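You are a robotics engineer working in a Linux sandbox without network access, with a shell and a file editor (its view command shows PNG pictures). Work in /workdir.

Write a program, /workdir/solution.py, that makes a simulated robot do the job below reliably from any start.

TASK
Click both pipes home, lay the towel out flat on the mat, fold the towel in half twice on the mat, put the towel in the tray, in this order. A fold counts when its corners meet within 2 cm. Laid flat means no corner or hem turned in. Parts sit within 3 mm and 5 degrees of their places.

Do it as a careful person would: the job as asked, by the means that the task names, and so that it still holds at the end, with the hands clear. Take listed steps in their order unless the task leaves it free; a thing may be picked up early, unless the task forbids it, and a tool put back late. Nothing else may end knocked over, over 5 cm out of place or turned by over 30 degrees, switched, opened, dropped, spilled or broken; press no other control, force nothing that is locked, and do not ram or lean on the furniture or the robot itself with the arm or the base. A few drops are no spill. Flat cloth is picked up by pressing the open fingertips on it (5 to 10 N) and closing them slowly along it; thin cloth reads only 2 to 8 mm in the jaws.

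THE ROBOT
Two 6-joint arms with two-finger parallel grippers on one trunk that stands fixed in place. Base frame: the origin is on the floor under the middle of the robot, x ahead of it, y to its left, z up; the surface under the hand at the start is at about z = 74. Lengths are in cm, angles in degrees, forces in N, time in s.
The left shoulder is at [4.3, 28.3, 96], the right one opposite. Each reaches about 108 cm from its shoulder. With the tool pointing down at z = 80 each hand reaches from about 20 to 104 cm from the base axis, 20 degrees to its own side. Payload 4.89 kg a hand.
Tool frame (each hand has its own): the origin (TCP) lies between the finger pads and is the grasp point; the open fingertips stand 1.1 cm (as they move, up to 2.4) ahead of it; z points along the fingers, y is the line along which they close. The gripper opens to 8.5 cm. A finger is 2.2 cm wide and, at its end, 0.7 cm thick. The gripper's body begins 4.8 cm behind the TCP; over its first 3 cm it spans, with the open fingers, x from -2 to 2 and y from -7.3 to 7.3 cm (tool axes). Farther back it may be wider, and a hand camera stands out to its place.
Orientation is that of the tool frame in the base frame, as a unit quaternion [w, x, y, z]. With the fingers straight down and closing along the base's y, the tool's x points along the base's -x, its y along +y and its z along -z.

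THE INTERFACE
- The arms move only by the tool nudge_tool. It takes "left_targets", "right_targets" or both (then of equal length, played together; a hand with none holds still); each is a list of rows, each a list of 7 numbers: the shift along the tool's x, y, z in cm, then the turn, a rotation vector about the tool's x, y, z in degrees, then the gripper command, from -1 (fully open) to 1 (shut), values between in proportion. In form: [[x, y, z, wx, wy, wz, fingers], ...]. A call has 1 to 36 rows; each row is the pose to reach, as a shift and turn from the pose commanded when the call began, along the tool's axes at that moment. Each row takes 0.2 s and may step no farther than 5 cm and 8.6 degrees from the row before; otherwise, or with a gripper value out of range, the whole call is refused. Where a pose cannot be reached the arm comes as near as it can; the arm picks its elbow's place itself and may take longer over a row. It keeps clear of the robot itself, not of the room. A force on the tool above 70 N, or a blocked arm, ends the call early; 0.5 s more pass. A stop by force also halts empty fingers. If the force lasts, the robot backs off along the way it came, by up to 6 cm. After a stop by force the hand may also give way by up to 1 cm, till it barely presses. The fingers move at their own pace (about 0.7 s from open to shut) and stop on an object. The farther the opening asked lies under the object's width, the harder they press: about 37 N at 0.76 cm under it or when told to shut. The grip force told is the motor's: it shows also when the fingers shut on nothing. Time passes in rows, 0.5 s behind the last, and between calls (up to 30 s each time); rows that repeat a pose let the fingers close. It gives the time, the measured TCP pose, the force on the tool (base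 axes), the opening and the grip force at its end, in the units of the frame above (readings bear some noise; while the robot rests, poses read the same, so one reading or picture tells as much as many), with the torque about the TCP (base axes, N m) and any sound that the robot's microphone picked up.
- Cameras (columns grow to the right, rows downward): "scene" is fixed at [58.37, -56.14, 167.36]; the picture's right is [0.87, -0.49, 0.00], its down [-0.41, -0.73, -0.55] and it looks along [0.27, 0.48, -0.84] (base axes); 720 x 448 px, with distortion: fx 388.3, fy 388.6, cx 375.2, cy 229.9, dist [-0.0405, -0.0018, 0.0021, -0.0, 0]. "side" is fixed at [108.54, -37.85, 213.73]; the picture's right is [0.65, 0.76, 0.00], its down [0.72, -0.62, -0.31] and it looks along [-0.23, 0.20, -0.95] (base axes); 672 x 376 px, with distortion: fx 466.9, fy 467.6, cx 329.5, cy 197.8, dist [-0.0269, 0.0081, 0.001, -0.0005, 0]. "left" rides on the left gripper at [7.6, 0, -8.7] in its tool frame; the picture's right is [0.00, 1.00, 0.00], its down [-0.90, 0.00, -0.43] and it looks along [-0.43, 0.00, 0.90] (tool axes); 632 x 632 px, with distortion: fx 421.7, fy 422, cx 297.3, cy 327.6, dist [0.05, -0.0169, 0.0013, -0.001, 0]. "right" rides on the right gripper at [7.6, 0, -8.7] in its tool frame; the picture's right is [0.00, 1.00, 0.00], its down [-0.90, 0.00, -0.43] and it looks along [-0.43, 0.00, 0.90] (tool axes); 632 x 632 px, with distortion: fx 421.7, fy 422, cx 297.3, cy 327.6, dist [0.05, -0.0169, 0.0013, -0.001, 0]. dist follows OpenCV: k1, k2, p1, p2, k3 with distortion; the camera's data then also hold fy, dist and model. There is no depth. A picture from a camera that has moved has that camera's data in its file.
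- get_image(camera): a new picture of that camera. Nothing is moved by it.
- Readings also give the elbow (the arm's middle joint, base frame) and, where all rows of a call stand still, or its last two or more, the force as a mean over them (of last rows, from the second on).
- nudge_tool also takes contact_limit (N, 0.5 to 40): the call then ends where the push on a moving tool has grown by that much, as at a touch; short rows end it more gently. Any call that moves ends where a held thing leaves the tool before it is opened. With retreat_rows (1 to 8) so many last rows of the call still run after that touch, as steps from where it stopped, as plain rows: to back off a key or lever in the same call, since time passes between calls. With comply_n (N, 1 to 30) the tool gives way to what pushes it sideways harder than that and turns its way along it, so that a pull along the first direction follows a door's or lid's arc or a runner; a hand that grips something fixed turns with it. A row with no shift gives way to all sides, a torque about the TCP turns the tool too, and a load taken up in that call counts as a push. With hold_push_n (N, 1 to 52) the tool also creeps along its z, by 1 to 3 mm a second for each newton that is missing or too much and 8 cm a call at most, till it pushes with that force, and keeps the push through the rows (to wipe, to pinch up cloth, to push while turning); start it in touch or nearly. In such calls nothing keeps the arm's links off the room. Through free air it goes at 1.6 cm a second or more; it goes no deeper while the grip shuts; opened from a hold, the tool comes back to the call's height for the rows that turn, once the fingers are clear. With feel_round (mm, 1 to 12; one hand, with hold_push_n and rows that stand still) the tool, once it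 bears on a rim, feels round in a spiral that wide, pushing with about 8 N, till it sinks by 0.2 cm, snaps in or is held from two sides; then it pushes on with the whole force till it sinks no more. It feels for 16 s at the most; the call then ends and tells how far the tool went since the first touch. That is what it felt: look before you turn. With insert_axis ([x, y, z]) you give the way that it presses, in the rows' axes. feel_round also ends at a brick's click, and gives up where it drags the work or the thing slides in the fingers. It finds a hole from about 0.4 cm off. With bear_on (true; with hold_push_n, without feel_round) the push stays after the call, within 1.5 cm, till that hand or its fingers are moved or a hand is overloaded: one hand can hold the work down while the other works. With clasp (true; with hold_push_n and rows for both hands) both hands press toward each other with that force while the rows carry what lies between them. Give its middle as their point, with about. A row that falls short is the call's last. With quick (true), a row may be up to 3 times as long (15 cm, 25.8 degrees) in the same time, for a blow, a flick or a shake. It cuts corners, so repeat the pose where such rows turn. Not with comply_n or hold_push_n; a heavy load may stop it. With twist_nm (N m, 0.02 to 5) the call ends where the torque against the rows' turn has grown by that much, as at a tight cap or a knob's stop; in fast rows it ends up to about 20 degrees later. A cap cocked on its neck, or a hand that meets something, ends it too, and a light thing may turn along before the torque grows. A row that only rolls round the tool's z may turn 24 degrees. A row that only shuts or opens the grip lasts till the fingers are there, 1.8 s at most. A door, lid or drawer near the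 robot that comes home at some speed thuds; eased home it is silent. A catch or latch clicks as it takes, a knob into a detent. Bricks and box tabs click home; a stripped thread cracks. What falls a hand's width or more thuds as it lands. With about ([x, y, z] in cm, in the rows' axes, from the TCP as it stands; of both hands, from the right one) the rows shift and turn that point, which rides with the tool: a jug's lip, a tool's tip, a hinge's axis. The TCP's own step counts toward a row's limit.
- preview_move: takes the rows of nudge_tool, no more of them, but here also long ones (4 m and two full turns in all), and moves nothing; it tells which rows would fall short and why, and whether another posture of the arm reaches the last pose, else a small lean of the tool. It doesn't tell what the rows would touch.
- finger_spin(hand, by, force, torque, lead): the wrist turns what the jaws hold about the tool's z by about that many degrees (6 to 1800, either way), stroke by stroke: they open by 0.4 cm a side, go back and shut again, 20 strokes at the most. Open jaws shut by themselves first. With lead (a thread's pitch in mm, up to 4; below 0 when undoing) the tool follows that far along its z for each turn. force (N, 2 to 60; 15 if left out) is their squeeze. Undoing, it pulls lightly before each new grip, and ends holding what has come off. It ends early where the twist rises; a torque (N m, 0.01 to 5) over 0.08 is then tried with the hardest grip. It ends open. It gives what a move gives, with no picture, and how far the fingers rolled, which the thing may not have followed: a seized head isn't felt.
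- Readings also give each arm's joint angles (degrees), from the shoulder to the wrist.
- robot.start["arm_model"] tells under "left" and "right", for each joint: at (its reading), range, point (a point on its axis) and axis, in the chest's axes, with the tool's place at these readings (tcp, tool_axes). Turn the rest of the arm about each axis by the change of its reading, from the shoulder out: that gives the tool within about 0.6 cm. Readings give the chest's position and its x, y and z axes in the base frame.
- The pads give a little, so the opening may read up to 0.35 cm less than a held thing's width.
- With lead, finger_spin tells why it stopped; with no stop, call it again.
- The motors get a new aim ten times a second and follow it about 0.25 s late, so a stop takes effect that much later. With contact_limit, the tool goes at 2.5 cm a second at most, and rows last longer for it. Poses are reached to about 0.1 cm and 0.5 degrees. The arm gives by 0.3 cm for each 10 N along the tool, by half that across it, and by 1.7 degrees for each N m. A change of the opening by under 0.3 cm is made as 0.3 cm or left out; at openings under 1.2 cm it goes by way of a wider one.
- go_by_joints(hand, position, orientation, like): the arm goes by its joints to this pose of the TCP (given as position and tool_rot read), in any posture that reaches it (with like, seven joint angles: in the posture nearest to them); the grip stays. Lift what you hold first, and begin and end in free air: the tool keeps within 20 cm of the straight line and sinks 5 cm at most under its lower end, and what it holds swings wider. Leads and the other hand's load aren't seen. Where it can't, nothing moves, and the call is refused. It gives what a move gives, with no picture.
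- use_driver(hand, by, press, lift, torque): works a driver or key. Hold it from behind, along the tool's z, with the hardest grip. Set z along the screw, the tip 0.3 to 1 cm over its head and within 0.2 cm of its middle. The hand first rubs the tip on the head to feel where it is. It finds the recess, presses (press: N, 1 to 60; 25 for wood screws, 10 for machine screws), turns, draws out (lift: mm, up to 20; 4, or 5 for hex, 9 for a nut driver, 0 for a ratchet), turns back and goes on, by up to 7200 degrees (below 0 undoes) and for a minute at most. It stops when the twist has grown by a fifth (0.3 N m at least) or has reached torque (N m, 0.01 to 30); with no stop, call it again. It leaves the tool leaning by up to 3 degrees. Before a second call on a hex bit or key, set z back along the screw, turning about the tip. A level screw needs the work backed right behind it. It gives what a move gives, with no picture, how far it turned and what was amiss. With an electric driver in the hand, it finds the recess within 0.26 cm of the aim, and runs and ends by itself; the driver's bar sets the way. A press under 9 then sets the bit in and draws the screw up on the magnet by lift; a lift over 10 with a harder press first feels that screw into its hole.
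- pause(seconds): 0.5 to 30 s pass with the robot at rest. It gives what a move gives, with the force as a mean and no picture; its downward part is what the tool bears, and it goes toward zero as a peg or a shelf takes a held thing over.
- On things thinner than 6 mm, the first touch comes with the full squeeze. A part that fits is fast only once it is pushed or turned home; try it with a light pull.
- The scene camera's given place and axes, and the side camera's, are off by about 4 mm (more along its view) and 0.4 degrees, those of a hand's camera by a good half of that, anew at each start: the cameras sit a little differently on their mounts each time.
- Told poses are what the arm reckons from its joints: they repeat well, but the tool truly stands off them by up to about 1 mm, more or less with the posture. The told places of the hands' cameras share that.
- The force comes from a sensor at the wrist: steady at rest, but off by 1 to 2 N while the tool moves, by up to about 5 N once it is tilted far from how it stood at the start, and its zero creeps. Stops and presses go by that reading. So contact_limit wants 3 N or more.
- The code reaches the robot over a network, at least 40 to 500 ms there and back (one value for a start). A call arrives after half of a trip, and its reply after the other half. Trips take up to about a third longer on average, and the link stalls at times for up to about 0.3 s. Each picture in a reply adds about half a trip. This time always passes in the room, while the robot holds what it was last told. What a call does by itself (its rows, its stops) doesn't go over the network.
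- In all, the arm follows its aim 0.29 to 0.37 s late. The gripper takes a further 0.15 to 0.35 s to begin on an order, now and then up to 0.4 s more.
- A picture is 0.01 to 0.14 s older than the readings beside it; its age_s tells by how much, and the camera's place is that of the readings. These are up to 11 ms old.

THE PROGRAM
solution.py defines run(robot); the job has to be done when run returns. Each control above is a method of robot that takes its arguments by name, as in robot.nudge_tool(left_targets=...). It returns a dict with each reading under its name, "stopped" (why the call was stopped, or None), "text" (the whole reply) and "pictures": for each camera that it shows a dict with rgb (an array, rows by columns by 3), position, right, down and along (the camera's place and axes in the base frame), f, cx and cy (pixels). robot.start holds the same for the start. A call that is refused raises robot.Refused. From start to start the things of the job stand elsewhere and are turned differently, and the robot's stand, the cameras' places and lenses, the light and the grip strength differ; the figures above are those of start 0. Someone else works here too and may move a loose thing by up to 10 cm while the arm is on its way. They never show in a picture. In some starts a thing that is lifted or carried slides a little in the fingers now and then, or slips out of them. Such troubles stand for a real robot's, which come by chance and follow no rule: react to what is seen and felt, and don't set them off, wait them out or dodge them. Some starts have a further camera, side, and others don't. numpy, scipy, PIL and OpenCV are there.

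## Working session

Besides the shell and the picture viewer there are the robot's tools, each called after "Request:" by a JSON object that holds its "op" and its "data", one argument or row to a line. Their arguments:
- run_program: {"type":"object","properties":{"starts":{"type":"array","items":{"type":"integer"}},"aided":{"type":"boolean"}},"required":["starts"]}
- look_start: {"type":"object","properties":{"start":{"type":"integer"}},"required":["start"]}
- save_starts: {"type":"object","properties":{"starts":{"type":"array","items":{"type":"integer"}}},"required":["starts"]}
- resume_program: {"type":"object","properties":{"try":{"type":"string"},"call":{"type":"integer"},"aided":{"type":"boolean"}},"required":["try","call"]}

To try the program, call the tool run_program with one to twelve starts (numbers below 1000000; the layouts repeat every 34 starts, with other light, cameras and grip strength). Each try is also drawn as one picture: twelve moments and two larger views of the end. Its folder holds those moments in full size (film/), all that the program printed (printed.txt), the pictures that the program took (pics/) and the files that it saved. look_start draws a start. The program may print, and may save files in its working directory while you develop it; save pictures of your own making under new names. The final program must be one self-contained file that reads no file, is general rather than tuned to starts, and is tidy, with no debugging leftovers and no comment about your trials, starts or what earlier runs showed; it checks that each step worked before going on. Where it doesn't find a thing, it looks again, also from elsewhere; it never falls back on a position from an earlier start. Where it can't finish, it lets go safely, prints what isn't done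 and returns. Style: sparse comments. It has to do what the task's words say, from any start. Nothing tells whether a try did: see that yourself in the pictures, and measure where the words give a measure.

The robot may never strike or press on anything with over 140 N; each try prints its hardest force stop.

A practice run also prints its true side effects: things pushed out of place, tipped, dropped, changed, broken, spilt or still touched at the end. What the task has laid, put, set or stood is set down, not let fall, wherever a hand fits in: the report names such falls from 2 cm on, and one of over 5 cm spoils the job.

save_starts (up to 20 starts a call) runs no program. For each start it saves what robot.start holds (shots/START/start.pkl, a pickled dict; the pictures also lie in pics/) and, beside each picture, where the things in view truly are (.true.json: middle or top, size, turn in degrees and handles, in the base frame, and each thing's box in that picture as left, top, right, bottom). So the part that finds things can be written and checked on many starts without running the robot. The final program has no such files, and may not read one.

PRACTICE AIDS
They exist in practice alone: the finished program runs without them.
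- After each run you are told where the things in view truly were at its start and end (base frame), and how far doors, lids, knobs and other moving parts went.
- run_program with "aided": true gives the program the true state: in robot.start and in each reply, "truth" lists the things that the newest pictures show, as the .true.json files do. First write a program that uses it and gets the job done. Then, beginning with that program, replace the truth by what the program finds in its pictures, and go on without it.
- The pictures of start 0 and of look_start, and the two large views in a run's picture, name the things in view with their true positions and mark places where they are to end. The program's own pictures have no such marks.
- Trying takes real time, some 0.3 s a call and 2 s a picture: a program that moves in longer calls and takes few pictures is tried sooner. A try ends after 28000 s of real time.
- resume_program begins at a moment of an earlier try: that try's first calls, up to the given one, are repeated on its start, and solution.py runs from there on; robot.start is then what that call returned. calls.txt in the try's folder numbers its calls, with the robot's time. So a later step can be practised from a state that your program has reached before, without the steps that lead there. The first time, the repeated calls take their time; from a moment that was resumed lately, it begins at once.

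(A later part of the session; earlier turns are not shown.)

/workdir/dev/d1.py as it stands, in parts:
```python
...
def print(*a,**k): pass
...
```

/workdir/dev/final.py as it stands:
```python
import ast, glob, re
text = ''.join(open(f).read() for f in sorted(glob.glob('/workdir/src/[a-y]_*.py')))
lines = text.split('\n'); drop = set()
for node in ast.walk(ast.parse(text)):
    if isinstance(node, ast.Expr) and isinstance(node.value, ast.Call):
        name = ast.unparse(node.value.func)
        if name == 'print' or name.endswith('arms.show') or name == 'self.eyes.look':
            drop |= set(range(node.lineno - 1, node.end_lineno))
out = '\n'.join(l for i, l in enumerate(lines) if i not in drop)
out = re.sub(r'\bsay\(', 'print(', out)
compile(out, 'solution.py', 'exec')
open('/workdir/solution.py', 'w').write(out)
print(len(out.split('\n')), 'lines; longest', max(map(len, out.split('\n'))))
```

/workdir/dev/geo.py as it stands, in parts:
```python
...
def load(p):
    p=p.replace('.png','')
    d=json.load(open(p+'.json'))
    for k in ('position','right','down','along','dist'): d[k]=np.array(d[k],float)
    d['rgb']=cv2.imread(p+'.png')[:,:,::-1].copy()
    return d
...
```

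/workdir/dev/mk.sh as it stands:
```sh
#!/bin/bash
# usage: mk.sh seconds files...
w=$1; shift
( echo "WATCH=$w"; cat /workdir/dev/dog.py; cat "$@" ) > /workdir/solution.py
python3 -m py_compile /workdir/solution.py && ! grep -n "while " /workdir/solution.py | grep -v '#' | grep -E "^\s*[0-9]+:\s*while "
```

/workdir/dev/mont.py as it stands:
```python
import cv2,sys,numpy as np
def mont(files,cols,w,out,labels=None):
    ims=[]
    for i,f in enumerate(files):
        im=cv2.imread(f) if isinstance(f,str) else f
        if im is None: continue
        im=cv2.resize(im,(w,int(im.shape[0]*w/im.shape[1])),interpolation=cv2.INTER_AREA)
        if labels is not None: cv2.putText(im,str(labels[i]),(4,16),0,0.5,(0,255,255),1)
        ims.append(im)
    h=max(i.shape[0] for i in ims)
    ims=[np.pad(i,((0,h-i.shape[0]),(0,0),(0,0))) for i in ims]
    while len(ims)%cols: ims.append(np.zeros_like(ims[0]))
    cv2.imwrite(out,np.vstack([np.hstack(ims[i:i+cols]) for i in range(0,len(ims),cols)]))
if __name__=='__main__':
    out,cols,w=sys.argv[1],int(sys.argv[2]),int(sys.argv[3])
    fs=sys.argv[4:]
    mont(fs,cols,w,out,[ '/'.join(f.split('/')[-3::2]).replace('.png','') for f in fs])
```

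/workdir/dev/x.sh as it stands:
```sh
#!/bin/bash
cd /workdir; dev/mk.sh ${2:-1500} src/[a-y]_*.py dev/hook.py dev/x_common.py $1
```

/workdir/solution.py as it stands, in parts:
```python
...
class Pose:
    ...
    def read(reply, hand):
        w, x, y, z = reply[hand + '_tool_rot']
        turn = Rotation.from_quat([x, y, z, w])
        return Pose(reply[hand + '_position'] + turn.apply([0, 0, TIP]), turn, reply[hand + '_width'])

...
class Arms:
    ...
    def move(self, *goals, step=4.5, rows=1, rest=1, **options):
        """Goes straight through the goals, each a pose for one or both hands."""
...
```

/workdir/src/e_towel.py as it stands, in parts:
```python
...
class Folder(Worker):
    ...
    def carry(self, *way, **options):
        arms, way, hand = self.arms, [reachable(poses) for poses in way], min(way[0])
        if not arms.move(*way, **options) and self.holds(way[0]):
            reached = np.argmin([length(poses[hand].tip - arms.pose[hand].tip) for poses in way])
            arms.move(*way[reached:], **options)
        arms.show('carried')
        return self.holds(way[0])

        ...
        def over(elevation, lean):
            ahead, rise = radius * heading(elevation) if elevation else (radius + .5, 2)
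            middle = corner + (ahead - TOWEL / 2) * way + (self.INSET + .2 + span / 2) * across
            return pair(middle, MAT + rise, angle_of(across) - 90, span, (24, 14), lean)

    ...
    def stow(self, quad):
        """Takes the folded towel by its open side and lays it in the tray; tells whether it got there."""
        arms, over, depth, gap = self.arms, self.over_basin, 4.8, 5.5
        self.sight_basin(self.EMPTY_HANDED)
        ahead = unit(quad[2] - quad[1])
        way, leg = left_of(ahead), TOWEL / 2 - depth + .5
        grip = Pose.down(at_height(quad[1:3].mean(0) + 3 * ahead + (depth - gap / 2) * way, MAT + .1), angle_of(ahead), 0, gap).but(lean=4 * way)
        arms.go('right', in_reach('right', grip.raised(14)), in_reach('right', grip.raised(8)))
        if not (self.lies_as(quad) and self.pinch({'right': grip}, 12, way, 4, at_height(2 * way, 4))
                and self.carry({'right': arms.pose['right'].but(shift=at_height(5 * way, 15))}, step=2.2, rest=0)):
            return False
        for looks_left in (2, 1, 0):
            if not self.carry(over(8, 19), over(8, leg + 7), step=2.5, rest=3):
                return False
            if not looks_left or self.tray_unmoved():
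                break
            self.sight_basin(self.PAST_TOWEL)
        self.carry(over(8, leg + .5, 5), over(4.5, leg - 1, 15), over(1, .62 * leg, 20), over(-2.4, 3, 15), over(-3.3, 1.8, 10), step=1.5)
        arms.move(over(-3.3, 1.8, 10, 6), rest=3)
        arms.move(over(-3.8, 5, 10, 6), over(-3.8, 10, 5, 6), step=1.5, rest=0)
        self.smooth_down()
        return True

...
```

View /tmp/m.png

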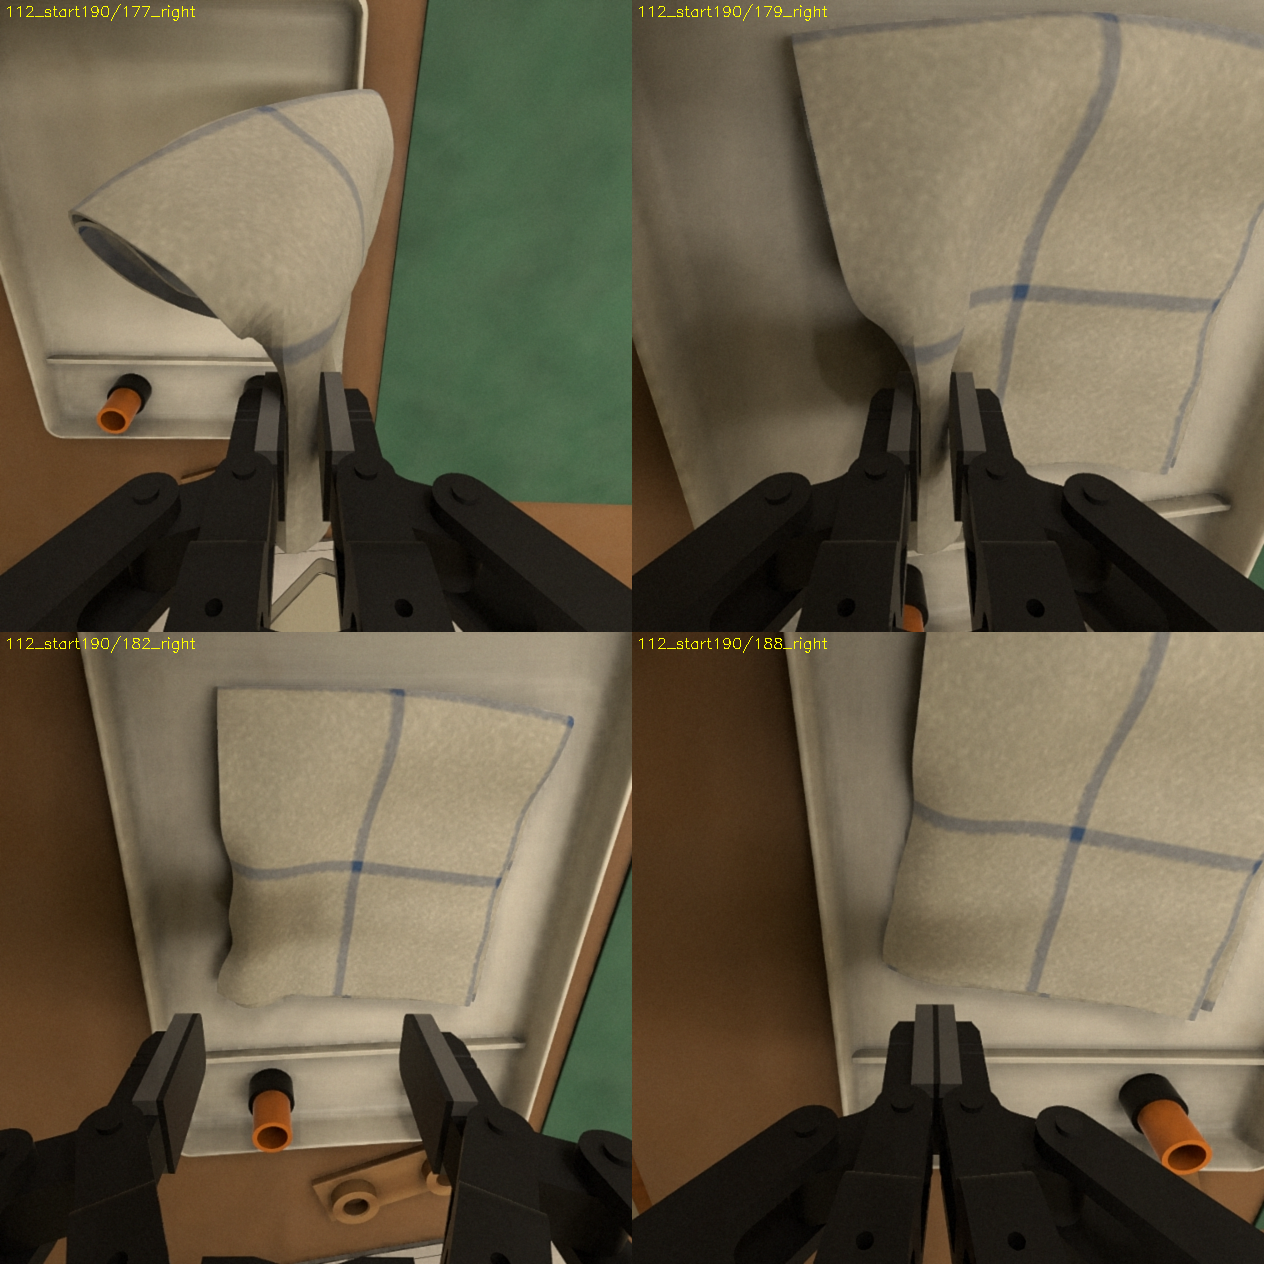

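```bash
cd /workdir; cat > dev/v.json <<'E'
{"down": [[-2.4,3,10],[-3.5,2.2,-15]], "open": [[-3.5,2.2,-15,7]], "away": [[-3.5,5,-10,7],[-3.5,10,0,7]], "stroke": [1,1.1]}
E
```

```text
(no output)
```

Request:
{"op": "resume_program", "data": {
  "try": "110_start190",
  "call": 141,
  "aided": true
}}

```text
start 190: the program ran to its end; ended at 312 s after 11 calls; force stops 0; side effects: none; picture: runs/113_start190/film.png
truly, at the start (base frame, cm): overflow pipe middle [95.2, -25.3, 76.6], turned -160.0 degrees; overflow pipe middle [97.6, -31.9, 76.6], turned -160.0 degrees; towel middle [77.6, 34.7, 75.7], its own corners [[74.4, 43.0, 74.1], [81.9, 38.4, 74.1], [79.9, 20.9, 74.5], [66.4, 36.3, 74.2]], 32% lying open; mat top [79.0, 1.7, 74.3], turned -90.0 degrees; wet tray top [73.1, -32.8, 74.4], turned -90.0 degrees
truly, at the end (base frame, cm): overflow pipe middle [87.1, -27.7, 76.4], turned -160.0 degrees; overflow pipe middle [87.1, -37.7, 76.4], turned -160.0 degrees; towel middle [73.4, -33.7, 75.0], its own corners [[78.9, -41.5, 74.6], [79.2, -41.8, 74.7], [78.8, -41.8, 74.8], [79.7, -41.0, 74.5]], 26% lying open; mat top [79.0, 1.7, 74.3], turned -90.0 degrees; wet tray top [73.2, -32.8, 74.4], turned -90.0 degrees; tray middle [76.1, -32.8, 75.4], turned -90.0 degrees; pipe holder middle [96.4, -28.6, 74.8], turned -70.0 degrees; leaflet middle [114.8, -30.7, 87.3], turned -82.0 degrees
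```

```bash
cd /workdir; grep -h '#R' runs/113_*/log.txt; cat > dev/v.json <<'E'
{"down": [[-2.4,3,15],[-3.3,2.2,10]], "open": [[-4,2.2,10,8.5]], "away": [[-4,5,10,8.5],[-4,10,5,8.5]], "stroke": [1,1.1]}
E
```

```text
#R held ([[79.4, -25.1, 92.1], [79.8, -25.5, 92.5], [79.6, -25.9, 92.8], [79.7, -25.3, 91.1]], 1.81) w 0.94
#R down ([[79.5, -36.3, 77.3], [79.8, -36.8, 77.8], [79.6, -37.0, 78.1], [79.8, -37.2, 76.4]], 1.72) w 0.83
#R released ([[78.8, -41.3, 74.5], [79.1, -41.5, 74.6], [78.9, -41.4, 75.0], [79.6, -40.9, 74.5]], 0.99) w 6.98
#R stroked {'down': [[-2.4, 3, 10], [-3.5, 2.2, -15]], 'open': [[-3.5, 2.2, -15, 7]], 'away': [[-3.5, 5, -10, 7], [-3.5, 10, 0, 7]], 'stroke': [1, 1.1]} ([[78.9, -41.5, 74.6], [79.2, -41.8, 74.7], [78.8, -41.8, 74.8], [79.7, -41.0, 74.5]], 1.24) w 0.0
```

Request:
{"op": "resume_program", "data": {
  "try": "110_start190",
  "call": 141,
  "aided": true
}}

```text
start 190: the program ran to its end; ended at 311 s after 11 calls; force stops 0; side effects: none; picture: runs/114_start190/film.png
truly, at the start (base frame, cm): overflow pipe middle [95.2, -25.3, 76.6], turned -160.0 degrees; overflow pipe middle [97.6, -31.9, 76.6], turned -160.0 degrees; towel middle [77.6, 34.7, 75.7], its own corners [[74.4, 43.0, 74.1], [81.9, 38.4, 74.1], [79.9, 20.9, 74.5], [66.4, 36.3, 74.2]], 32% lying open; mat top [79.0, 1.7, 74.3], turned -90.0 degrees; wet tray top [73.1, -32.8, 74.4], turned -90.0 degrees
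truly, at the end (base frame, cm): overflow pipe middle [87.1, -27.7, 76.4], turned -160.0 degrees; overflow pipe middle [87.1, -37.7, 76.4], turned -160.0 degrees; towel middle [73.9, -34.8, 75.0], its own corners [[78.4, -42.6, 74.7], [79.1, -42.9, 74.7], [78.7, -43.3, 75.4], [79.5, -42.6, 74.7]], 26% lying open; mat top [79.0, 1.7, 74.3], turned -90.0 degrees; wet tray top [73.2, -32.8, 74.4], turned -90.0 degrees; tray middle [76.1, -32.8, 75.4], turned -90.0 degrees; pipe holder middle [96.4, -28.6, 74.8], turned -70.0 degrees; leaflet middle [114.8, -30.7, 87.3], turned -82.0 degrees
```

```bash
cd /workdir; grep -h '#R' runs/114_*/log.txt; python3 dev/mont.py /tmp/m.png 3 440 $(for r in 113 114; do ls runs/${r}_start190/pics/*_right.png | tail -3; done)
```

```text
#R held ([[79.4, -25.1, 92.1], [79.8, -25.5, 92.5], [79.6, -25.9, 92.8], [79.7, -25.3, 91.1]], 1.81) w 0.94
#R down ([[79.5, -36.5, 77.2], [79.8, -37.0, 77.5], [79.6, -37.4, 77.7], [79.8, -36.6, 76.1]], 1.8) w 0.94
#R released ([[79.3, -40.2, 74.8], [79.5, -40.6, 75.2], [79.2, -40.9, 75.9], [79.8, -40.6, 74.6]], 1.46) w 8.5
#R stroked {'down': [[-2.4, 3, 15], [-3.3, 2.2, 10]], 'open': [[-4, 2.2, 10, 8.5]], 'away': [[-4, 5, 10, 8.5], [-4, 10, 5, 8.5]], 'stroke': [1, 1.1]} ([[78.4, -42.6, 74.7], [79.1, -42.9, 74.7], [78.7, -43.3, 75.4], [79.5, -42.6, 74.7]], 1.27) w 0.0
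```

View /tmp/m.png

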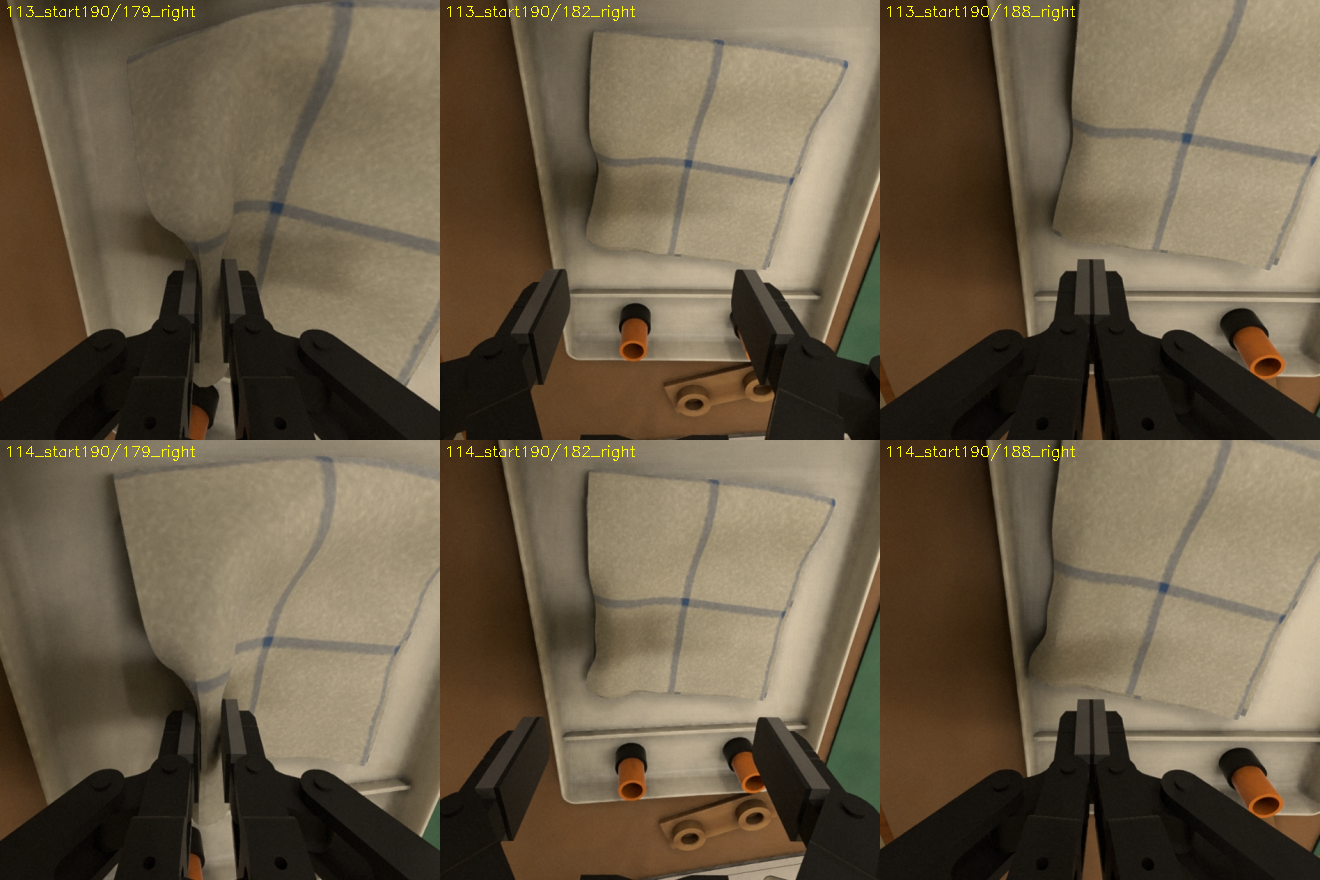

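```bash
cd /workdir; cat > dev/v.json <<'E'
{"down": [[-2.4,3,10],[-3.5,2.2,-15]], "open": [[-3.5,2.2,-15,7]], "away": [[-3.5,5,-10,7],[-3.5,10,0,7]], "stroke": [1,1.1]}
E
dev/x.sh dev/x13.py 900
```

```text
(no output)
```

Request:
{"op": "resume_program", "data": {
  "try": "110_start188",
  "call": 139,
  "aided": true
}}

```text
start 188: the program ran to its end; ended at 299 s after 11 calls; force stops 0; side effects: none; picture: runs/115_start188/film.png
truly, at the start (base frame, cm): overflow pipe middle [97.2, -28.2, 76.6], turned 176.0 degrees; overflow pipe middle [96.7, -35.2, 76.6], turned 176.0 degrees; towel middle [77.6, 34.7, 75.7], its own corners [[74.4, 43.0, 74.1], [81.9, 38.4, 74.1], [79.9, 20.9, 74.5], [66.4, 36.3, 74.2]], 32% lying open; mat top [79.0, 1.7, 74.3], turned -90.0 degrees; wet tray top [73.1, -32.8, 74.4], turned -90.0 degrees
truly, at the end (base frame, cm): overflow pipe middle [87.0, -27.8, 76.4], turned 176.0 degrees; overflow pipe middle [87.0, -37.8, 76.4], turned 175.0 degrees; towel middle [73.1, -33.8, 74.9], its own corners [[79.0, -41.3, 75.1], [80.0, -41.1, 75.2], [78.8, -41.5, 75.4], [79.0, -41.4, 74.5]], 26% lying open; mat top [79.0, 1.7, 74.3], turned -90.0 degrees; wet tray top [73.2, -32.8, 74.4], turned -90.0 degrees; tray middle [76.0, -32.8, 75.4], turned -90.0 degrees; pipe holder middle [97.0, -31.7, 74.8], turned -94.0 degrees; leaflet middle [112.6, -27.4, 87.3], turned -95.0 degrees
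```

```bash
cd /workdir; grep -h '#R' runs/115_*/log.txt; python3 dev/mont.py /tmp/m.png 2 600 $(ls runs/115_start188/pics/*_right.png | tail -4)
```

```text
#R held ([[78.7, -25.0, 93.0], [79.7, -26.6, 93.0], [79.2, -24.3, 95.5], [78.5, -25.7, 91.5]], 4.3) w 0.65
#R down ([[78.6, -36.0, 77.9], [79.4, -37.6, 78.5], [79.2, -34.6, 80.2], [78.4, -37.0, 76.8]], 4.24) w 0.6
#R released ([[78.8, -40.3, 75.9], [80.0, -40.8, 75.9], [78.9, -40.8, 76.5], [78.8, -41.1, 74.8]], 1.73) w 7.05
#R stroked {'down': [[-2.4, 3, 10], [-3.5, 2.2, -15]], 'open': [[-3.5, 2.2, -15, 7]], 'away': [[-3.5, 5, -10, 7], [-3.5, 10, 0, 7]], 'stroke': [1, 1.1]} ([[79.0, -41.3, 75.1], [80.0, -41.1, 75.2], [78.8, -41.5, 75.4], [79.0, -41.4, 74.5]], 1.28) w 0.0
```

View /tmp/m.png

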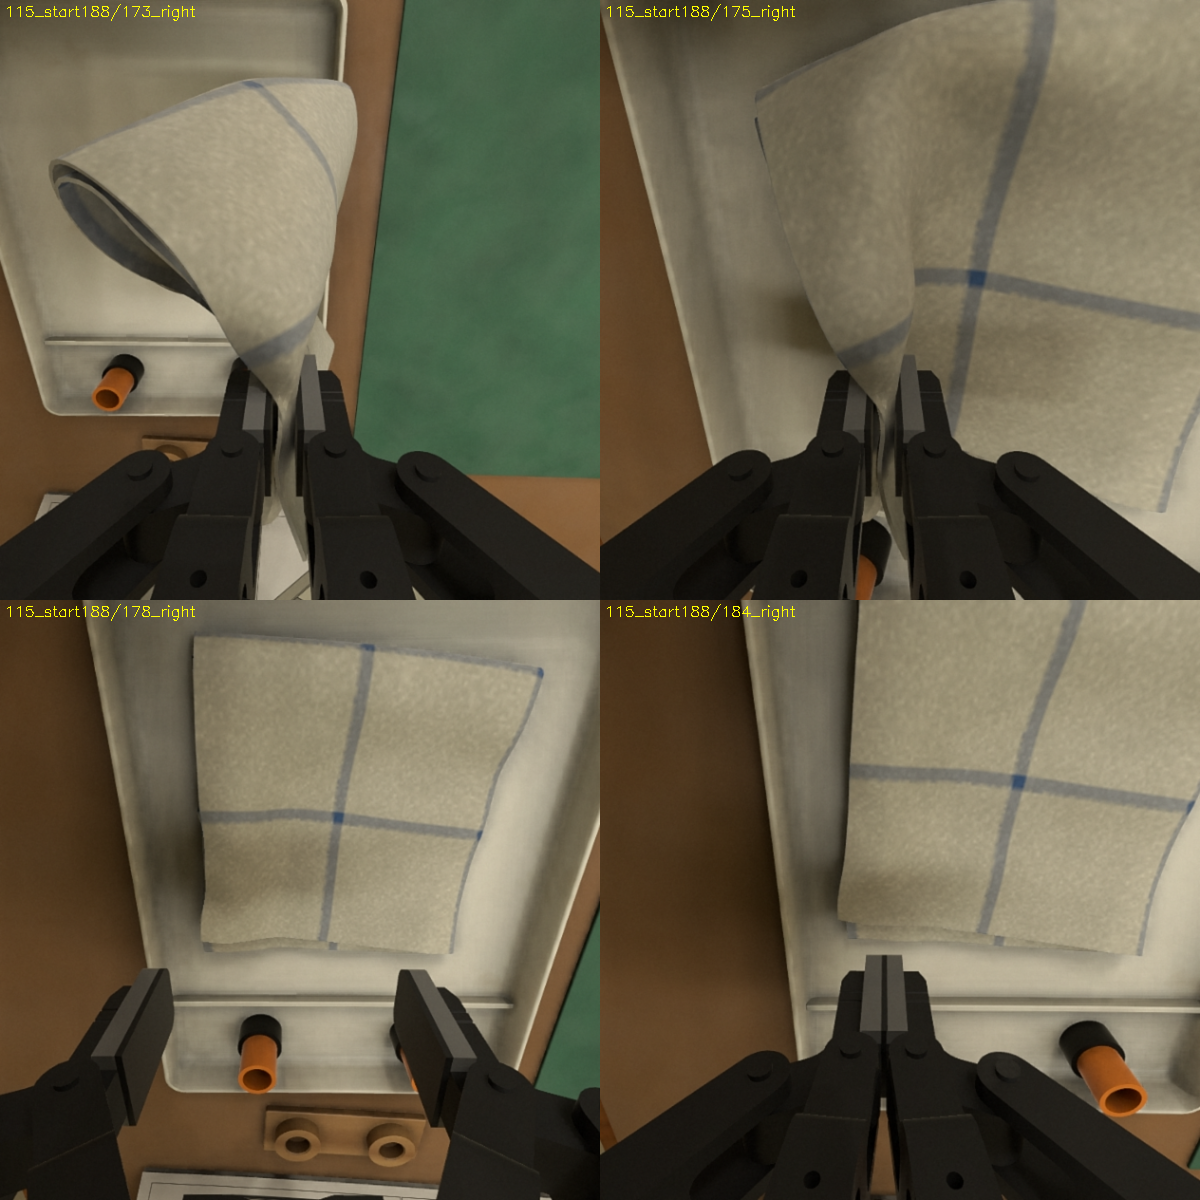

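```bash
cd /workdir; python3 - <<'E'
p='src/e_towel.py'; s=open(p).read()
old='''        self.carry(over(8, leg + .5, 5), over(4.5, leg - 1, 15), over(1, .62 * leg, 20), over(-2.4, 3, 15), over(-3.3, 1.8, 10), step=1.5)
        arms.move(over(-3.3, 1.8, 10, 6), rest=3)
        arms.move(over(-3.8, 5, 10, 6), over(-3.8, 10, 5, 6), step=1.5, rest=0)
'''
new='''        # The fingers end pointing outward, so that the pinched side unrolls flat when they open.
        self.carry(over(8, leg + .5, 5), over(4.5, leg - 1, 15), over(1, .62 * leg, 20), over(-2.4, 3, 10), over(-3.5, 2.2, -15), step=1.5)
        arms.move(over(-3.5, 2.2, -15, 7), rest=3)
        arms.move(over(-3.5, 5, -10, 7), over(-3.5, 10, 0, 7), step=1.5, rest=0)
'''
assert old in s
open(p,'w').write(s.replace(old,new))
E
python3 dev/final.py; diff /tmp/solution_110.py solution.py; cp solution.py /tmp/solution_116.py; cp -r src /tmp/src_116; cat dev/last.sh
```

```text
1416 lines; longest 145
1340,1342c1340,1343
<         self.carry(over(8, leg + .5, 5), over(4.5, leg - 1, 15), over(1, .62 * leg, 20), over(-2.4, 3, 15), over(-3.3, 1.8, 10), step=1.5)
<         arms.move(over(-3.3, 1.8, 10, 6), rest=3)
<         arms.move(over(-3.8, 5, 10, 6), over(-3.8, 10, 5, 6), step=1.5, rest=0)
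---
>         # The fingers end pointing outward, so that the pinched side unrolls flat when they open.
>         self.carry(over(8, leg + .5, 5), over(4.5, leg - 1, 15), over(1, .62 * leg, 20), over(-2.4, 3, 10), over(-3.5, 2.2, -15), step=1.5)
>         arms.move(over(-3.5, 2.2, -15, 7), rest=3)
>         arms.move(over(-3.5, 5, -10, 7), over(-3.5, 10, 0, 7), step=1.5, rest=0)
#!/bin/bash
d=$(ls -d /workdir/runs/* | tail -1); cut -c1-${1:-190} $d/log.txt; python3 /workdir/dev/mont.py /workdir/dev/m.png ${2:-4} ${3:-400} $(ls $d/pics/*.png | grep -v /000_)
```

Request:
{"op": "run_program", "data": {
  "starts": [191,192,193,194,195,196,197,198,199,200,201,202],
  "aided": false
}}

```text
start 191: the program ran to its end; ended at 322 s after 153 calls; force stops 0; side effects: none; picture: runs/116_start191/film.png
truly, at the start (base frame, cm): overflow pipe middle [96.7, -26.7, 76.6], turned 170.0 degrees; overflow pipe middle [95.5, -33.6, 76.6], turned 170.0 degrees; towel middle [77.6, 34.7, 75.7], its own corners [[74.4, 43.0, 74.1], [81.9, 38.4, 74.1], [79.9, 20.9, 74.5], [66.4, 36.3, 74.2]], 32% lying open; mat top [79.0, 1.7, 74.3], turned -90.0 degrees; wet tray top [73.1, -32.8, 74.4], turned -90.0 degrees
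truly, at the end (base frame, cm): overflow pipe middle [86.9, -27.7, 76.4], turned 170.0 degrees; overflow pipe middle [87.0, -37.7, 76.4], turned 170.0 degrees; towel middle [73.5, -33.6, 74.9], its own corners [[79.4, -41.3, 74.6], [79.9, -41.4, 74.8], [79.4, -41.6, 74.8], [79.5, -41.0, 74.5]], 26% lying open; mat top [79.0, 1.7, 74.3], turned -90.0 degrees; wet tray top [73.1, -32.8, 74.4], turned -90.0 degrees; tray middle [75.9, -32.7, 75.4], turned -90.0 degrees; pipe holder middle [96.1, -30.2, 74.8], turned -100.0 degrees

start 192: the program ran to its end; ended at 335 s after 182 calls; force stops 0; side effects: none; picture: runs/116_start192/film.png
truly, at the start (base frame, cm): overflow pipe middle [95.6, -23.0, 76.6], turned 169.0 degrees; overflow pipe middle [94.3, -29.9, 76.6], turned 169.0 degrees; towel middle [77.6, 34.7, 75.7], its own corners [[74.4, 43.0, 74.1], [81.9, 38.4, 74.1], [79.9, 20.9, 74.5], [66.4, 36.3, 74.2]], 32% lying open; mat top [79.0, 1.7, 74.3], turned -90.0 degrees; wet tray top [73.1, -32.8, 74.4], turned -90.0 degrees; tray middle [76.0, -32.8, 75.4], turned -90.0 degrees; pipe holder middle [95.0, -26.5, 74.8], turned -101.0 degrees
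truly, at the end (base frame, cm): overflow pipe middle [87.0, -27.9, 76.4], turned 169.0 degrees; overflow pipe middle [87.0, -37.9, 76.4], turned 168.0 degrees; towel middle [73.2, -34.1, 74.8], its own corners [[78.8, -41.6, 74.7], [79.6, -41.7, 74.8], [79.2, -41.9, 75.0], [78.9, -41.6, 74.5]], 26% lying open; mat top [79.0, 1.7, 74.3], turned -90.0 degrees; wet tray top [73.2, -32.9, 74.4], turned -90.0 degrees; tray middle [76.0, -32.9, 75.4], turned -90.0 degrees; pipe holder middle [95.0, -26.5, 74.8], turned -101.0 degrees

start 193: the program ran to its end; ended at 335 s after 168 calls; force stops 0; side effects: none; picture: runs/116_start193/film.png
truly, at the start (base frame, cm): overflow pipe middle [96.9, -27.3, 76.6], turned 174.0 degrees; overflow pipe middle [96.2, -34.2, 76.6], turned 174.0 degrees; towel middle [77.6, 34.7, 75.7], its own corners [[74.4, 43.0, 74.1], [81.9, 38.4, 74.1], [79.9, 20.9, 74.5], [66.4, 36.3, 74.2]], 32% lying open; mat top [79.0, 1.7, 74.3], turned -90.0 degrees; wet tray top [73.1, -32.8, 74.4], turned -90.0 degrees; tray middle [76.0, -32.8, 75.4], turned -90.0 degrees; pipe holder middle [96.5, -30.8, 74.8], turned -96.0 degrees
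truly, at the end (base frame, cm): overflow pipe middle [86.9, -27.9, 76.4], turned 174.0 degrees; overflow pipe middle [86.9, -37.9, 76.4], turned 174.0 degrees; towel middle [73.1, -32.8, 74.9], its own corners [[78.2, -40.8, 74.7], [79.9, -40.6, 74.5], [79.2, -40.5, 75.1], [78.3, -40.9, 74.5]], 26% lying open; mat top [79.0, 1.7, 74.3], turned -90.0 degrees; wet tray top [73.1, -32.9, 74.4], turned -90.0 degrees; tray middle [75.9, -32.9, 75.4], turned -90.0 degrees; pipe holder middle [96.5, -30.8, 74.8], turned -96.0 degrees

start 194: the program ran to its end; ended at 361 s after 152 calls; force stops 0; side effects: none; picture: runs/116_start194/film.png
truly, at the start (base frame, cm): overflow pipe middle [96.4, -26.4, 76.6], turned -170.0 degrees; overflow pipe middle [97.6, -33.3, 76.6], turned -170.0 degrees; towel middle [77.6, 34.7, 75.7], its own corners [[74.4, 43.0, 74.1], [81.9, 38.4, 74.1], [79.9, 20.9, 74.5], [66.4, 36.3, 74.2]], 32% lying open; mat top [79.0, 1.7, 74.3], turned -90.0 degrees; wet tray top [73.1, -32.8, 74.4], turned -90.0 degrees
truly, at the end (base frame, cm): overflow pipe middle [87.0, -27.7, 76.4], turned -169.0 degrees; overflow pipe middle [87.1, -37.7, 76.4], turned -169.0 degrees; towel middle [73.2, -33.8, 74.9], its own corners [[79.2, -41.2, 74.6], [79.7, -41.3, 74.8], [79.3, -41.4, 75.0], [79.4, -41.1, 74.5]], 25% lying open; mat top [79.0, 1.7, 74.3], turned -90.0 degrees; wet tray top [73.2, -32.8, 74.4], turned -90.0 degrees; tray middle [76.0, -32.8, 75.4], turned -90.0 degrees; pipe holder middle [97.0, -29.8, 74.8], turned -80.0 degrees

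start 195: the program ran to its end; ended at 311 s after 160 calls; force stops 0; side effects: none; picture: runs/116_start195/film.png
truly, at the start (base frame, cm): overflow pipe middle [95.9, -26.1, 76.6], turned 174.0 degrees; overflow pipe middle [95.2, -33.0, 76.6], turned 174.0 degrees; towel middle [77.6, 34.7, 75.7], its own corners [[74.4, 43.0, 74.1], [81.9, 38.4, 74.1], [79.9, 20.9, 74.5], [66.4, 36.3, 74.2]], 32% lying open; mat top [79.0, 1.7, 74.3], turned -90.0 degrees; wet tray top [73.1, -32.8, 74.4], turned -90.0 degrees; tray middle [76.0, -32.8, 75.4], turned -90.0 degrees; pipe holder middle [95.6, -29.6, 74.8], turned -96.0 degrees
truly, at the end (base frame, cm): overflow pipe middle [87.0, -27.7, 76.4], turned 174.0 degrees; overflow pipe middle [87.0, -37.7, 76.4], turned 174.0 degrees; towel middle [73.5, -33.9, 74.8], its own corners [[79.6, -41.6, 74.5], [79.9, -41.4, 74.7], [79.4, -41.6, 74.8], [79.8, -41.3, 74.5]], 26% lying open; mat top [79.0, 1.7, 74.3], turned -90.0 degrees; wet tray top [73.2, -32.8, 74.4], turned -90.0 degrees; tray middle [76.0, -32.8, 75.4], turned -90.0 degrees; pipe holder middle [95.6, -29.6, 74.8], turned -96.0 degrees

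start 196: the program ran to its end; ended at 296 s after 148 calls; force stops 0; side effects: none; picture: runs/116_start196/film.png
truly, at the start (base frame, cm): overflow pipe middle [96.4, -25.9, 76.6], turned 173.0 degrees; overflow pipe middle [95.6, -32.8, 76.6], turned 173.0 degrees; towel middle [77.6, 34.7, 75.7], its own corners [[74.4, 43.0, 74.1], [81.9, 38.4, 74.1], [79.9, 20.9, 74.5], [66.4, 36.3, 74.2]], 32% lying open; mat top [79.0, 1.7, 74.3], turned -90.0 degrees; wet tray top [73.1, -32.8, 74.4], turned -90.0 degrees; tray middle [76.0, -32.8, 75.4], turned -90.0 degrees; pipe holder middle [96.0, -29.3, 74.8], turned -97.0 degrees
truly, at the end (base frame, cm): overflow pipe middle [87.0, -27.8, 76.4], turned 171.0 degrees; overflow pipe middle [87.0, -37.8, 76.4], turned 173.0 degrees; towel middle [73.8, -33.9, 74.8], its own corners [[79.4, -41.6, 74.7], [80.1, -41.7, 74.9], [79.6, -41.9, 74.9], [79.8, -41.5, 74.5]], 26% lying open; mat top [79.0, 1.7, 74.3], turned -90.0 degrees; wet tray top [73.1, -32.8, 74.4], turned -90.0 degrees; tray middle [76.0, -32.8, 75.4], turned -90.0 degrees; pipe holder middle [96.0, -29.3, 74.8], turned -97.0 degrees

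start 197: the program ran to its end; ended at 303 s after 151 calls; force stops 0; side effects: none; picture: runs/116_start197/film.png
truly, at the start (base frame, cm): overflow pipe middle [95.1, -23.8, 76.6], turned -180.0 degrees; overflow pipe middle [95.2, -30.8, 76.6], turned -180.0 degrees; towel middle [77.6, 34.7, 75.7], its own corners [[74.4, 43.0, 74.1], [81.9, 38.4, 74.1], [79.9, 20.9, 74.5], [66.4, 36.3, 74.2]], 32% lying open; mat top [79.0, 1.7, 74.3], turned -90.0 degrees; wet tray top [73.1, -32.8, 74.4], turned -90.0 degrees
truly, at the end (base frame, cm): overflow pipe middle [87.0, -27.8, 76.4], turned -179.0 degrees; overflow pipe middle [87.0, -37.8, 76.4], turned 180.0 degrees; towel middle [73.4, -33.6, 74.9], its own corners [[79.0, -41.7, 74.5], [78.9, -41.7, 74.7], [78.7, -41.8, 74.8], [79.2, -41.3, 74.5]], 25% lying open; mat top [79.0, 1.7, 74.3], turned -90.0 degrees; wet tray top [73.2, -32.8, 74.4], turned -90.0 degrees; tray middle [76.0, -32.8, 75.4], turned -90.0 degrees; pipe holder middle [95.2, -27.3, 74.8], turned -90.0 degrees

start 198: the program ran to its end; ended at 292 s after 153 calls; force stops 0; side effects: none; picture: runs/116_start198/film.png
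truly, at the start (base frame, cm): overflow pipe middle [94.9, -30.5, 76.6], turned -177.0 degrees; overflow pipe middle [95.3, -37.5, 76.6], turned -177.0 degrees; towel middle [77.6, 34.7, 75.7], its own corners [[74.4, 43.0, 74.1], [81.9, 38.4, 74.1], [79.9, 20.9, 74.5], [66.4, 36.3, 74.2]], 32% lying open; mat top [79.0, 1.7, 74.3], turned -90.0 degrees; wet tray top [73.1, -32.8, 74.4], turned -90.0 degrees; tray middle [76.0, -32.8, 75.4], turned -90.0 degrees
truly, at the end (base frame, cm): overflow pipe middle [87.0, -28.0, 76.4], turned -177.0 degrees; overflow pipe middle [87.0, -38.0, 76.4], turned -176.0 degrees; towel middle [73.1, -34.1, 74.9], its own corners [[78.6, -41.9, 74.6], [79.6, -41.8, 74.6], [78.6, -42.0, 75.3], [78.9, -41.7, 74.5]], 26% lying open; mat top [79.0, 1.7, 74.3], turned -90.0 degrees; wet tray top [73.2, -32.9, 74.4], turned -90.0 degrees; tray middle [76.0, -32.9, 75.4], turned -90.0 degrees; pipe holder middle [95.1, -34.0, 74.8], turned -87.0 degrees; leaflet middle [112.9, -22.6, 87.3], turned -81.0 degrees

start 199: the program ran to its end; ended at 306 s after 151 calls; force stops 0; side effects: none; picture: runs/116_start199/film.png
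truly, at the start (base frame, cm): overflow pipe middle [94.7, -25.7, 76.6], turned -178.0 degrees; overflow pipe middle [94.9, -32.7, 76.6], turned -178.0 degrees; towel middle [77.6, 34.7, 75.7], its own corners [[74.4, 43.0, 74.1], [81.9, 38.4, 74.1], [79.9, 20.9, 74.5], [66.4, 36.3, 74.2]], 32% lying open; mat top [79.0, 1.7, 74.3], turned -90.0 degrees; wet tray top [73.1, -32.8, 74.4], turned -90.0 degrees
truly, at the end (base frame, cm): overflow pipe middle [87.1, -27.9, 76.4], turned -178.0 degrees; overflow pipe middle [87.0, -37.9, 76.4], turned -178.0 degrees; towel middle [73.5, -34.1, 74.9], its own corners [[79.6, -41.8, 74.5], [79.8, -41.7, 74.7], [79.1, -41.9, 74.8], [79.8, -41.3, 74.5]], 26% lying open; mat top [79.0, 1.7, 74.3], turned -90.0 degrees; wet tray top [73.2, -32.8, 74.4], turned -90.0 degrees; tray middle [76.1, -32.9, 75.4], turned -90.0 degrees; pipe holder middle [94.8, -29.2, 74.8], turned -88.0 degrees

start 200: the program ran to its end; ended at 296 s after 151 calls; force stops 0; side effects: none; picture: runs/116_start200/film.png
truly, at the start (base frame, cm): overflow pipe middle [97.6, -29.1, 76.6], turned 172.0 degrees; overflow pipe middle [96.7, -36.0, 76.6], turned 172.0 degrees; towel middle [77.6, 34.7, 75.7], its own corners [[74.4, 43.0, 74.1], [81.9, 38.4, 74.1], [79.9, 20.9, 74.5], [66.4, 36.3, 74.2]], 32% lying open; mat top [79.0, 1.7, 74.3], turned -90.0 degrees; wet tray top [73.1, -32.8, 74.4], turned -90.0 degrees
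truly, at the end (base frame, cm): overflow pipe middle [87.1, -28.6, 76.4], turned 171.0 degrees; overflow pipe middle [86.9, -38.6, 76.4], turned 171.0 degrees; towel middle [73.1, -34.6, 74.8], its own corners [[79.1, -41.9, 74.8], [79.6, -42.1, 75.0], [78.8, -42.2, 75.0], [79.4, -42.2, 74.5]], 26% lying open; mat top [79.0, 1.7, 74.3], turned -90.0 degrees; wet tray top [73.2, -33.3, 74.4], turned -91.0 degrees; tray middle [76.0, -33.4, 75.4], turned -91.0 degrees; pipe holder middle [97.2, -32.5, 74.8], turned -98.0 degrees

start 201: the program ran to its end; ended at 309 s after 158 calls; force stops 0; side effects: none; picture: runs/116_start201/film.png
truly, at the start (base frame, cm): overflow pipe middle [95.2, -25.7, 76.6], turned 171.0 degrees; overflow pipe middle [94.2, -32.6, 76.6], turned 171.0 degrees; towel middle [77.6, 34.7, 75.7], its own corners [[74.4, 43.0, 74.1], [81.9, 38.4, 74.1], [79.9, 20.9, 74.5], [66.4, 36.3, 74.2]], 32% lying open; mat top [79.0, 1.7, 74.3], turned -90.0 degrees; wet tray top [73.1, -32.8, 74.4], turned -90.0 degrees; tray middle [76.0, -32.8, 75.4], turned -90.0 degrees; pipe holder middle [94.7, -29.1, 74.8], turned -99.0 degrees
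truly, at the end (base frame, cm): overflow pipe middle [87.1, -27.9, 76.4], turned 171.0 degrees; overflow pipe middle [87.0, -37.9, 76.4], turned 170.0 degrees; towel middle [73.3, -33.8, 74.8], its own corners [[79.3, -41.3, 74.6], [79.5, -41.4, 74.8], [79.3, -41.6, 74.9], [79.5, -41.2, 74.5]], 26% lying open; mat top [79.0, 1.7, 74.3], turned -90.0 degrees; wet tray top [73.2, -32.8, 74.4], turned -90.0 degrees; tray middle [76.1, -32.8, 75.4], turned -90.0 degrees; pipe holder middle [94.7, -29.1, 74.8], turned -99.0 degrees; leaflet middle [109.9, -33.8, 87.3], turned -91.0 degrees

start 202: the program ran to its end; ended at 304 s after 162 calls; force stops 0; side effects: none; picture: runs/116_start202/film.png
truly, at the start (base frame, cm): overflow pipe middle [96.1, -30.5, 76.6], turned 165.0 degrees; overflow pipe middle [94.3, -37.2, 76.6], turned 165.0 degrees; towel middle [77.6, 34.7, 75.7], its own corners [[74.4, 43.0, 74.1], [81.9, 38.4, 74.1], [79.9, 20.9, 74.5], [66.4, 36.4, 74.2]], 32% lying open; mat top [79.0, 1.7, 74.3], turned -90.0 degrees; wet tray top [73.2, -32.8, 74.4], turned -90.0 degrees
truly, at the end (base frame, cm): overflow pipe middle [87.1, -27.8, 76.4], turned 166.0 degrees; overflow pipe middle [87.1, -37.8, 76.4], turned 166.0 degrees; towel middle [74.0, -34.9, 74.9], its own corners [[78.8, -43.0, 74.5], [79.2, -43.3, 74.6], [78.3, -43.4, 75.2], [79.5, -42.6, 74.5]], 26% lying open; mat top [79.0, 1.7, 74.3], turned -90.0 degrees; wet tray top [73.2, -32.8, 74.4], turned -90.0 degrees; tray middle [76.1, -32.8, 75.4], turned -90.0 degrees; pipe holder middle [95.2, -33.8, 74.8], turned -105.0 degrees
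```

```bash
cd /workdir; python3 - <<'E'
import numpy as np
from itertools import combinations
C={191:[[79.4,-41.3,74.6],[79.9,-41.4,74.8],[79.4,-41.6,74.8],[79.5,-41.0,74.5]],
192:[[78.8,-41.6,74.7],[79.6,-41.7,74.8],[79.2,-41.9,75.0],[78.9,-41.6,74.5]],
193:[[78.2,-40.8,74.7],[79.9,-40.6,74.5],[79.2,-40.5,75.1],[78.3,-40.9,74.5]],
194:[[79.2,-41.2,74.6],[79.7,-41.3,74.8],[79.3,-41.4,75.0],[79.4,-41.1,74.5]],
195:[[79.6,-41.6,74.5],[79.9,-41.4,74.7],[79.4,-41.6,74.8],[79.8,-41.3,74.5]],
196:[[79.4,-41.6,74.7],[80.1,-41.7,74.9],[79.6,-41.9,74.9],[79.8,-41.5,74.5]],
197:[[79.0,-41.7,74.5],[78.9,-41.7,74.7],[78.7,-41.8,74.8],[79.2,-41.3,74.5]],
198:[[78.6,-41.9,74.6],[79.6,-41.8,74.6],[78.6,-42.0,75.3],[78.9,-41.7,74.5]],
199:[[79.6,-41.8,74.5],[79.8,-41.7,74.7],[79.1,-41.9,74.8],[79.8,-41.3,74.5]],
200:[[79.1,-41.9,74.8],[79.6,-42.1,75.0],[78.8,-42.2,75.0],[79.4,-42.2,74.5]],
201:[[79.3,-41.3,74.6],[79.5,-41.4,74.8],[79.3,-41.6,74.9],[79.5,-41.2,74.5]],
202:[[78.8,-43.0,74.5],[79.2,-43.3,74.6],[78.3,-43.4,75.2],[79.5,-42.6,74.5]]}
for k,c in C.items(): print(k, round(max(np.linalg.norm(np.subtract(a,b)) for a,b in combinations(c,2)),2))
E
wc -c runs/116_*/printed.txt; cat dev/cycpics.py; python3 - <<'E'
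import json,glob,os
for s in (191,192,193):
    print(s,[(os.path.basename(f)[:-5], [round(v) for v in json.load(open(f))['position']]) for f in sorted(glob.glob(f'/workdir/runs/116_start{s}/pics/*.json')) if 'true' not in f])
E
```

```text
191 0.68
192 0.81
193 1.72
194 0.59
195 0.58
196 0.73
197 0.77
198 1.24
199 0.97
200 0.81
201 0.6
202 1.6
0 runs/116_start191/printed.txt
0 runs/116_start192/printed.txt
0 runs/116_start193/printed.txt
0 runs/116_start194/printed.txt
0 runs/116_start195/printed.txt
0 runs/116_start196/printed.txt
0 runs/116_start197/printed.txt
0 runs/116_start198/printed.txt
0 runs/116_start199/printed.txt
0 runs/116_start200/printed.txt
0 runs/116_start201/printed.txt
0 runs/116_start202/printed.txt
0 total
import sys,glob,re,json
def cycpics(run):
    out=[]
    for d in sorted(glob.glob(f'/workdir/runs/{run}_start*')):
        res=[(l.split()[2],l.split()[3]) for l in open(d+'/log.txt') if l.startswith('# CYC')]
        ps=[]
        for f in sorted(glob.glob(d+'/pics/*_right.json')):
            p=json.load(open(f)) if 'true' not in f else None
            if p and 67<p['position'][0]<76 and -17<p['position'][1]<-9 and 87<p['position'][2]<95.5: ps.append(f[:-4]+'png')
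        if len(ps)==len(res): out+=[(p,*r) for p,r in zip(ps,res)]
    return out
if __name__=='__main__':
    for o in cycpics(sys.argv[1]): print(*o)
191 [('000_left', [60, 28, 108]), ('000_right', [31, -63, 112]), ('000_scene', [39, -128, 167]), ('000_side', [50, -42, 195]), ('005_right', [66, -22, 115]), ('007_right', [86, -26, 100]), ('010_right', [84, -32, 105]), ('012_right', [86, -37, 100]), ('015_right', [88, -27, 92]), ('022_right', [81, -28, 93]), ('033_right', [66, -22, 115]), ('035_right', [88, -34, 93]), ('043_right', [82, -38, 93]), ('053_right', [66, -22, 115]), ('056_left', [67, 0, 119]), ('058_left', [66, 29, 115]), ('062_right', [75, 17, 91]), ('071_left', [64, 33, 93]), ('082_left', [64, 33, 93]), ('103_right', [67, 2, 119]), ('113_right', [67, 2, 119]), ('116_right', [79, -18, 92]), ('130_right', [67, 2, 119]), ('133_right', [63, 2, 111]), ('135_right', [64, -1, 95]), ('144_right', [67, 2, 119]), ('151_right', [72, -15, 95]), ('153_right', [85, -16, 85]), ('158_right', [67, 2, 119]), ('160_right', [66, -33, 112]), ('163_right', [74, -7, 94]), ('172_right', [68, -25, 103]), ('182_right', [66, -33, 112]), ('184_right', [66, -21, 112]), ('186_right', [66, -45, 112])]
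192 [('000_left', [52, 29, 111]), ('000_right', [59, -29, 110]), ('000_scene', [20, -114, 208]), ('000_side', [45, 13, 183]), ('004_right', [66, -22, 115]), ('007_right', [85, -24, 100]), ('009_right', [83, -30, 105]), ('011_right', [85, -35, 100]), ('014_right', [87, -23, 92]), ('020_right', [81, -28, 92]), ('030_right', [66, -22, 115]), ('033_right', [87, -30, 93]), ('040_right', [82, -38, 93]), ('050_right', [66, -22, 115]), ('053_left', [67, 0, 119]), ('055_left', [66, 29, 115]), ('059_right', [75, 16, 91]), ('068_left', [64, 32, 93]), ('079_left', [64, 32, 93]), ('100_right', [67, 1, 119]), ('104_right', [61, -10, 93]), ('112_left', [61, 13, 93]), ('114_left', [60, 11, 93]), ('136_right', [67, 1, 119]), ('147_right', [67, 1, 119]), ('149_right', [77, -19, 92]), ('163_right', [67, 1, 119]), ('165_right', [63, 1, 111]), ('167_right', [64, -1, 95]), ('176_right', [67, 1, 119]), ('183_right', [72, -16, 95]), ('186_right', [85, -17, 85]), ('190_right', [66, 1, 119]), ('192_right', [66, -33, 112]), ('195_right', [73, -7, 93]), ('204_right', [68, -25, 103]), ('214_right', [65, -34, 112]), ('216_right', [66, -21, 112]), ('218_right', [65, -45, 112])]
193 [('000_left', [45, 18, 117]), ('000_right', [57, -38, 111]), ('000_scene', [53, -69, 164]), ('000_side', [42, 3, 187]), ('003_right', [66, -22, 115]), ('006_right', [86, -27, 100]), ('008_right', [84, -32, 105]), ('010_right', [86, -38, 100]), ('013_right', [88, -28, 92]), ('021_right', [81, -28, 92]), ('032_right', [66, -22, 115]), ('035_right', [88, -35, 92]), ('041_right', [82, -38, 93]), ('051_right', [66, -22, 115]), ('054_left', [67, 0, 119]), ('056_left', [65, 29, 115]), ('060_right', [75, 16, 91]), ('069_left', [64, 33, 93]), ('080_left', [64, 32, 93]), ('101_right', [66, 2, 119]), ('111_right', [67, 1, 119]), ('122_right',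 [66, 2, 119]), ('132_right', [66, 1, 119]), ('135_right', [78, -18, 91]), ('149_right', [66, 1, 119]), ('151_right', [62, 1, 111]), ('154_right', [63, -1, 95]), ('163_right', [67, 1, 119]), ('170_right', [72, -16, 95]), ('172_right', [85, -16, 85]), ('176_right', [67, 1, 119]), ('179_right', [65, -33, 112]), ('181_right', [74, -7, 93]), ('190_right', [68, -25, 103]), ('200_right', [65, -33, 112]), ('202_right', [65, -21, 112])]
```

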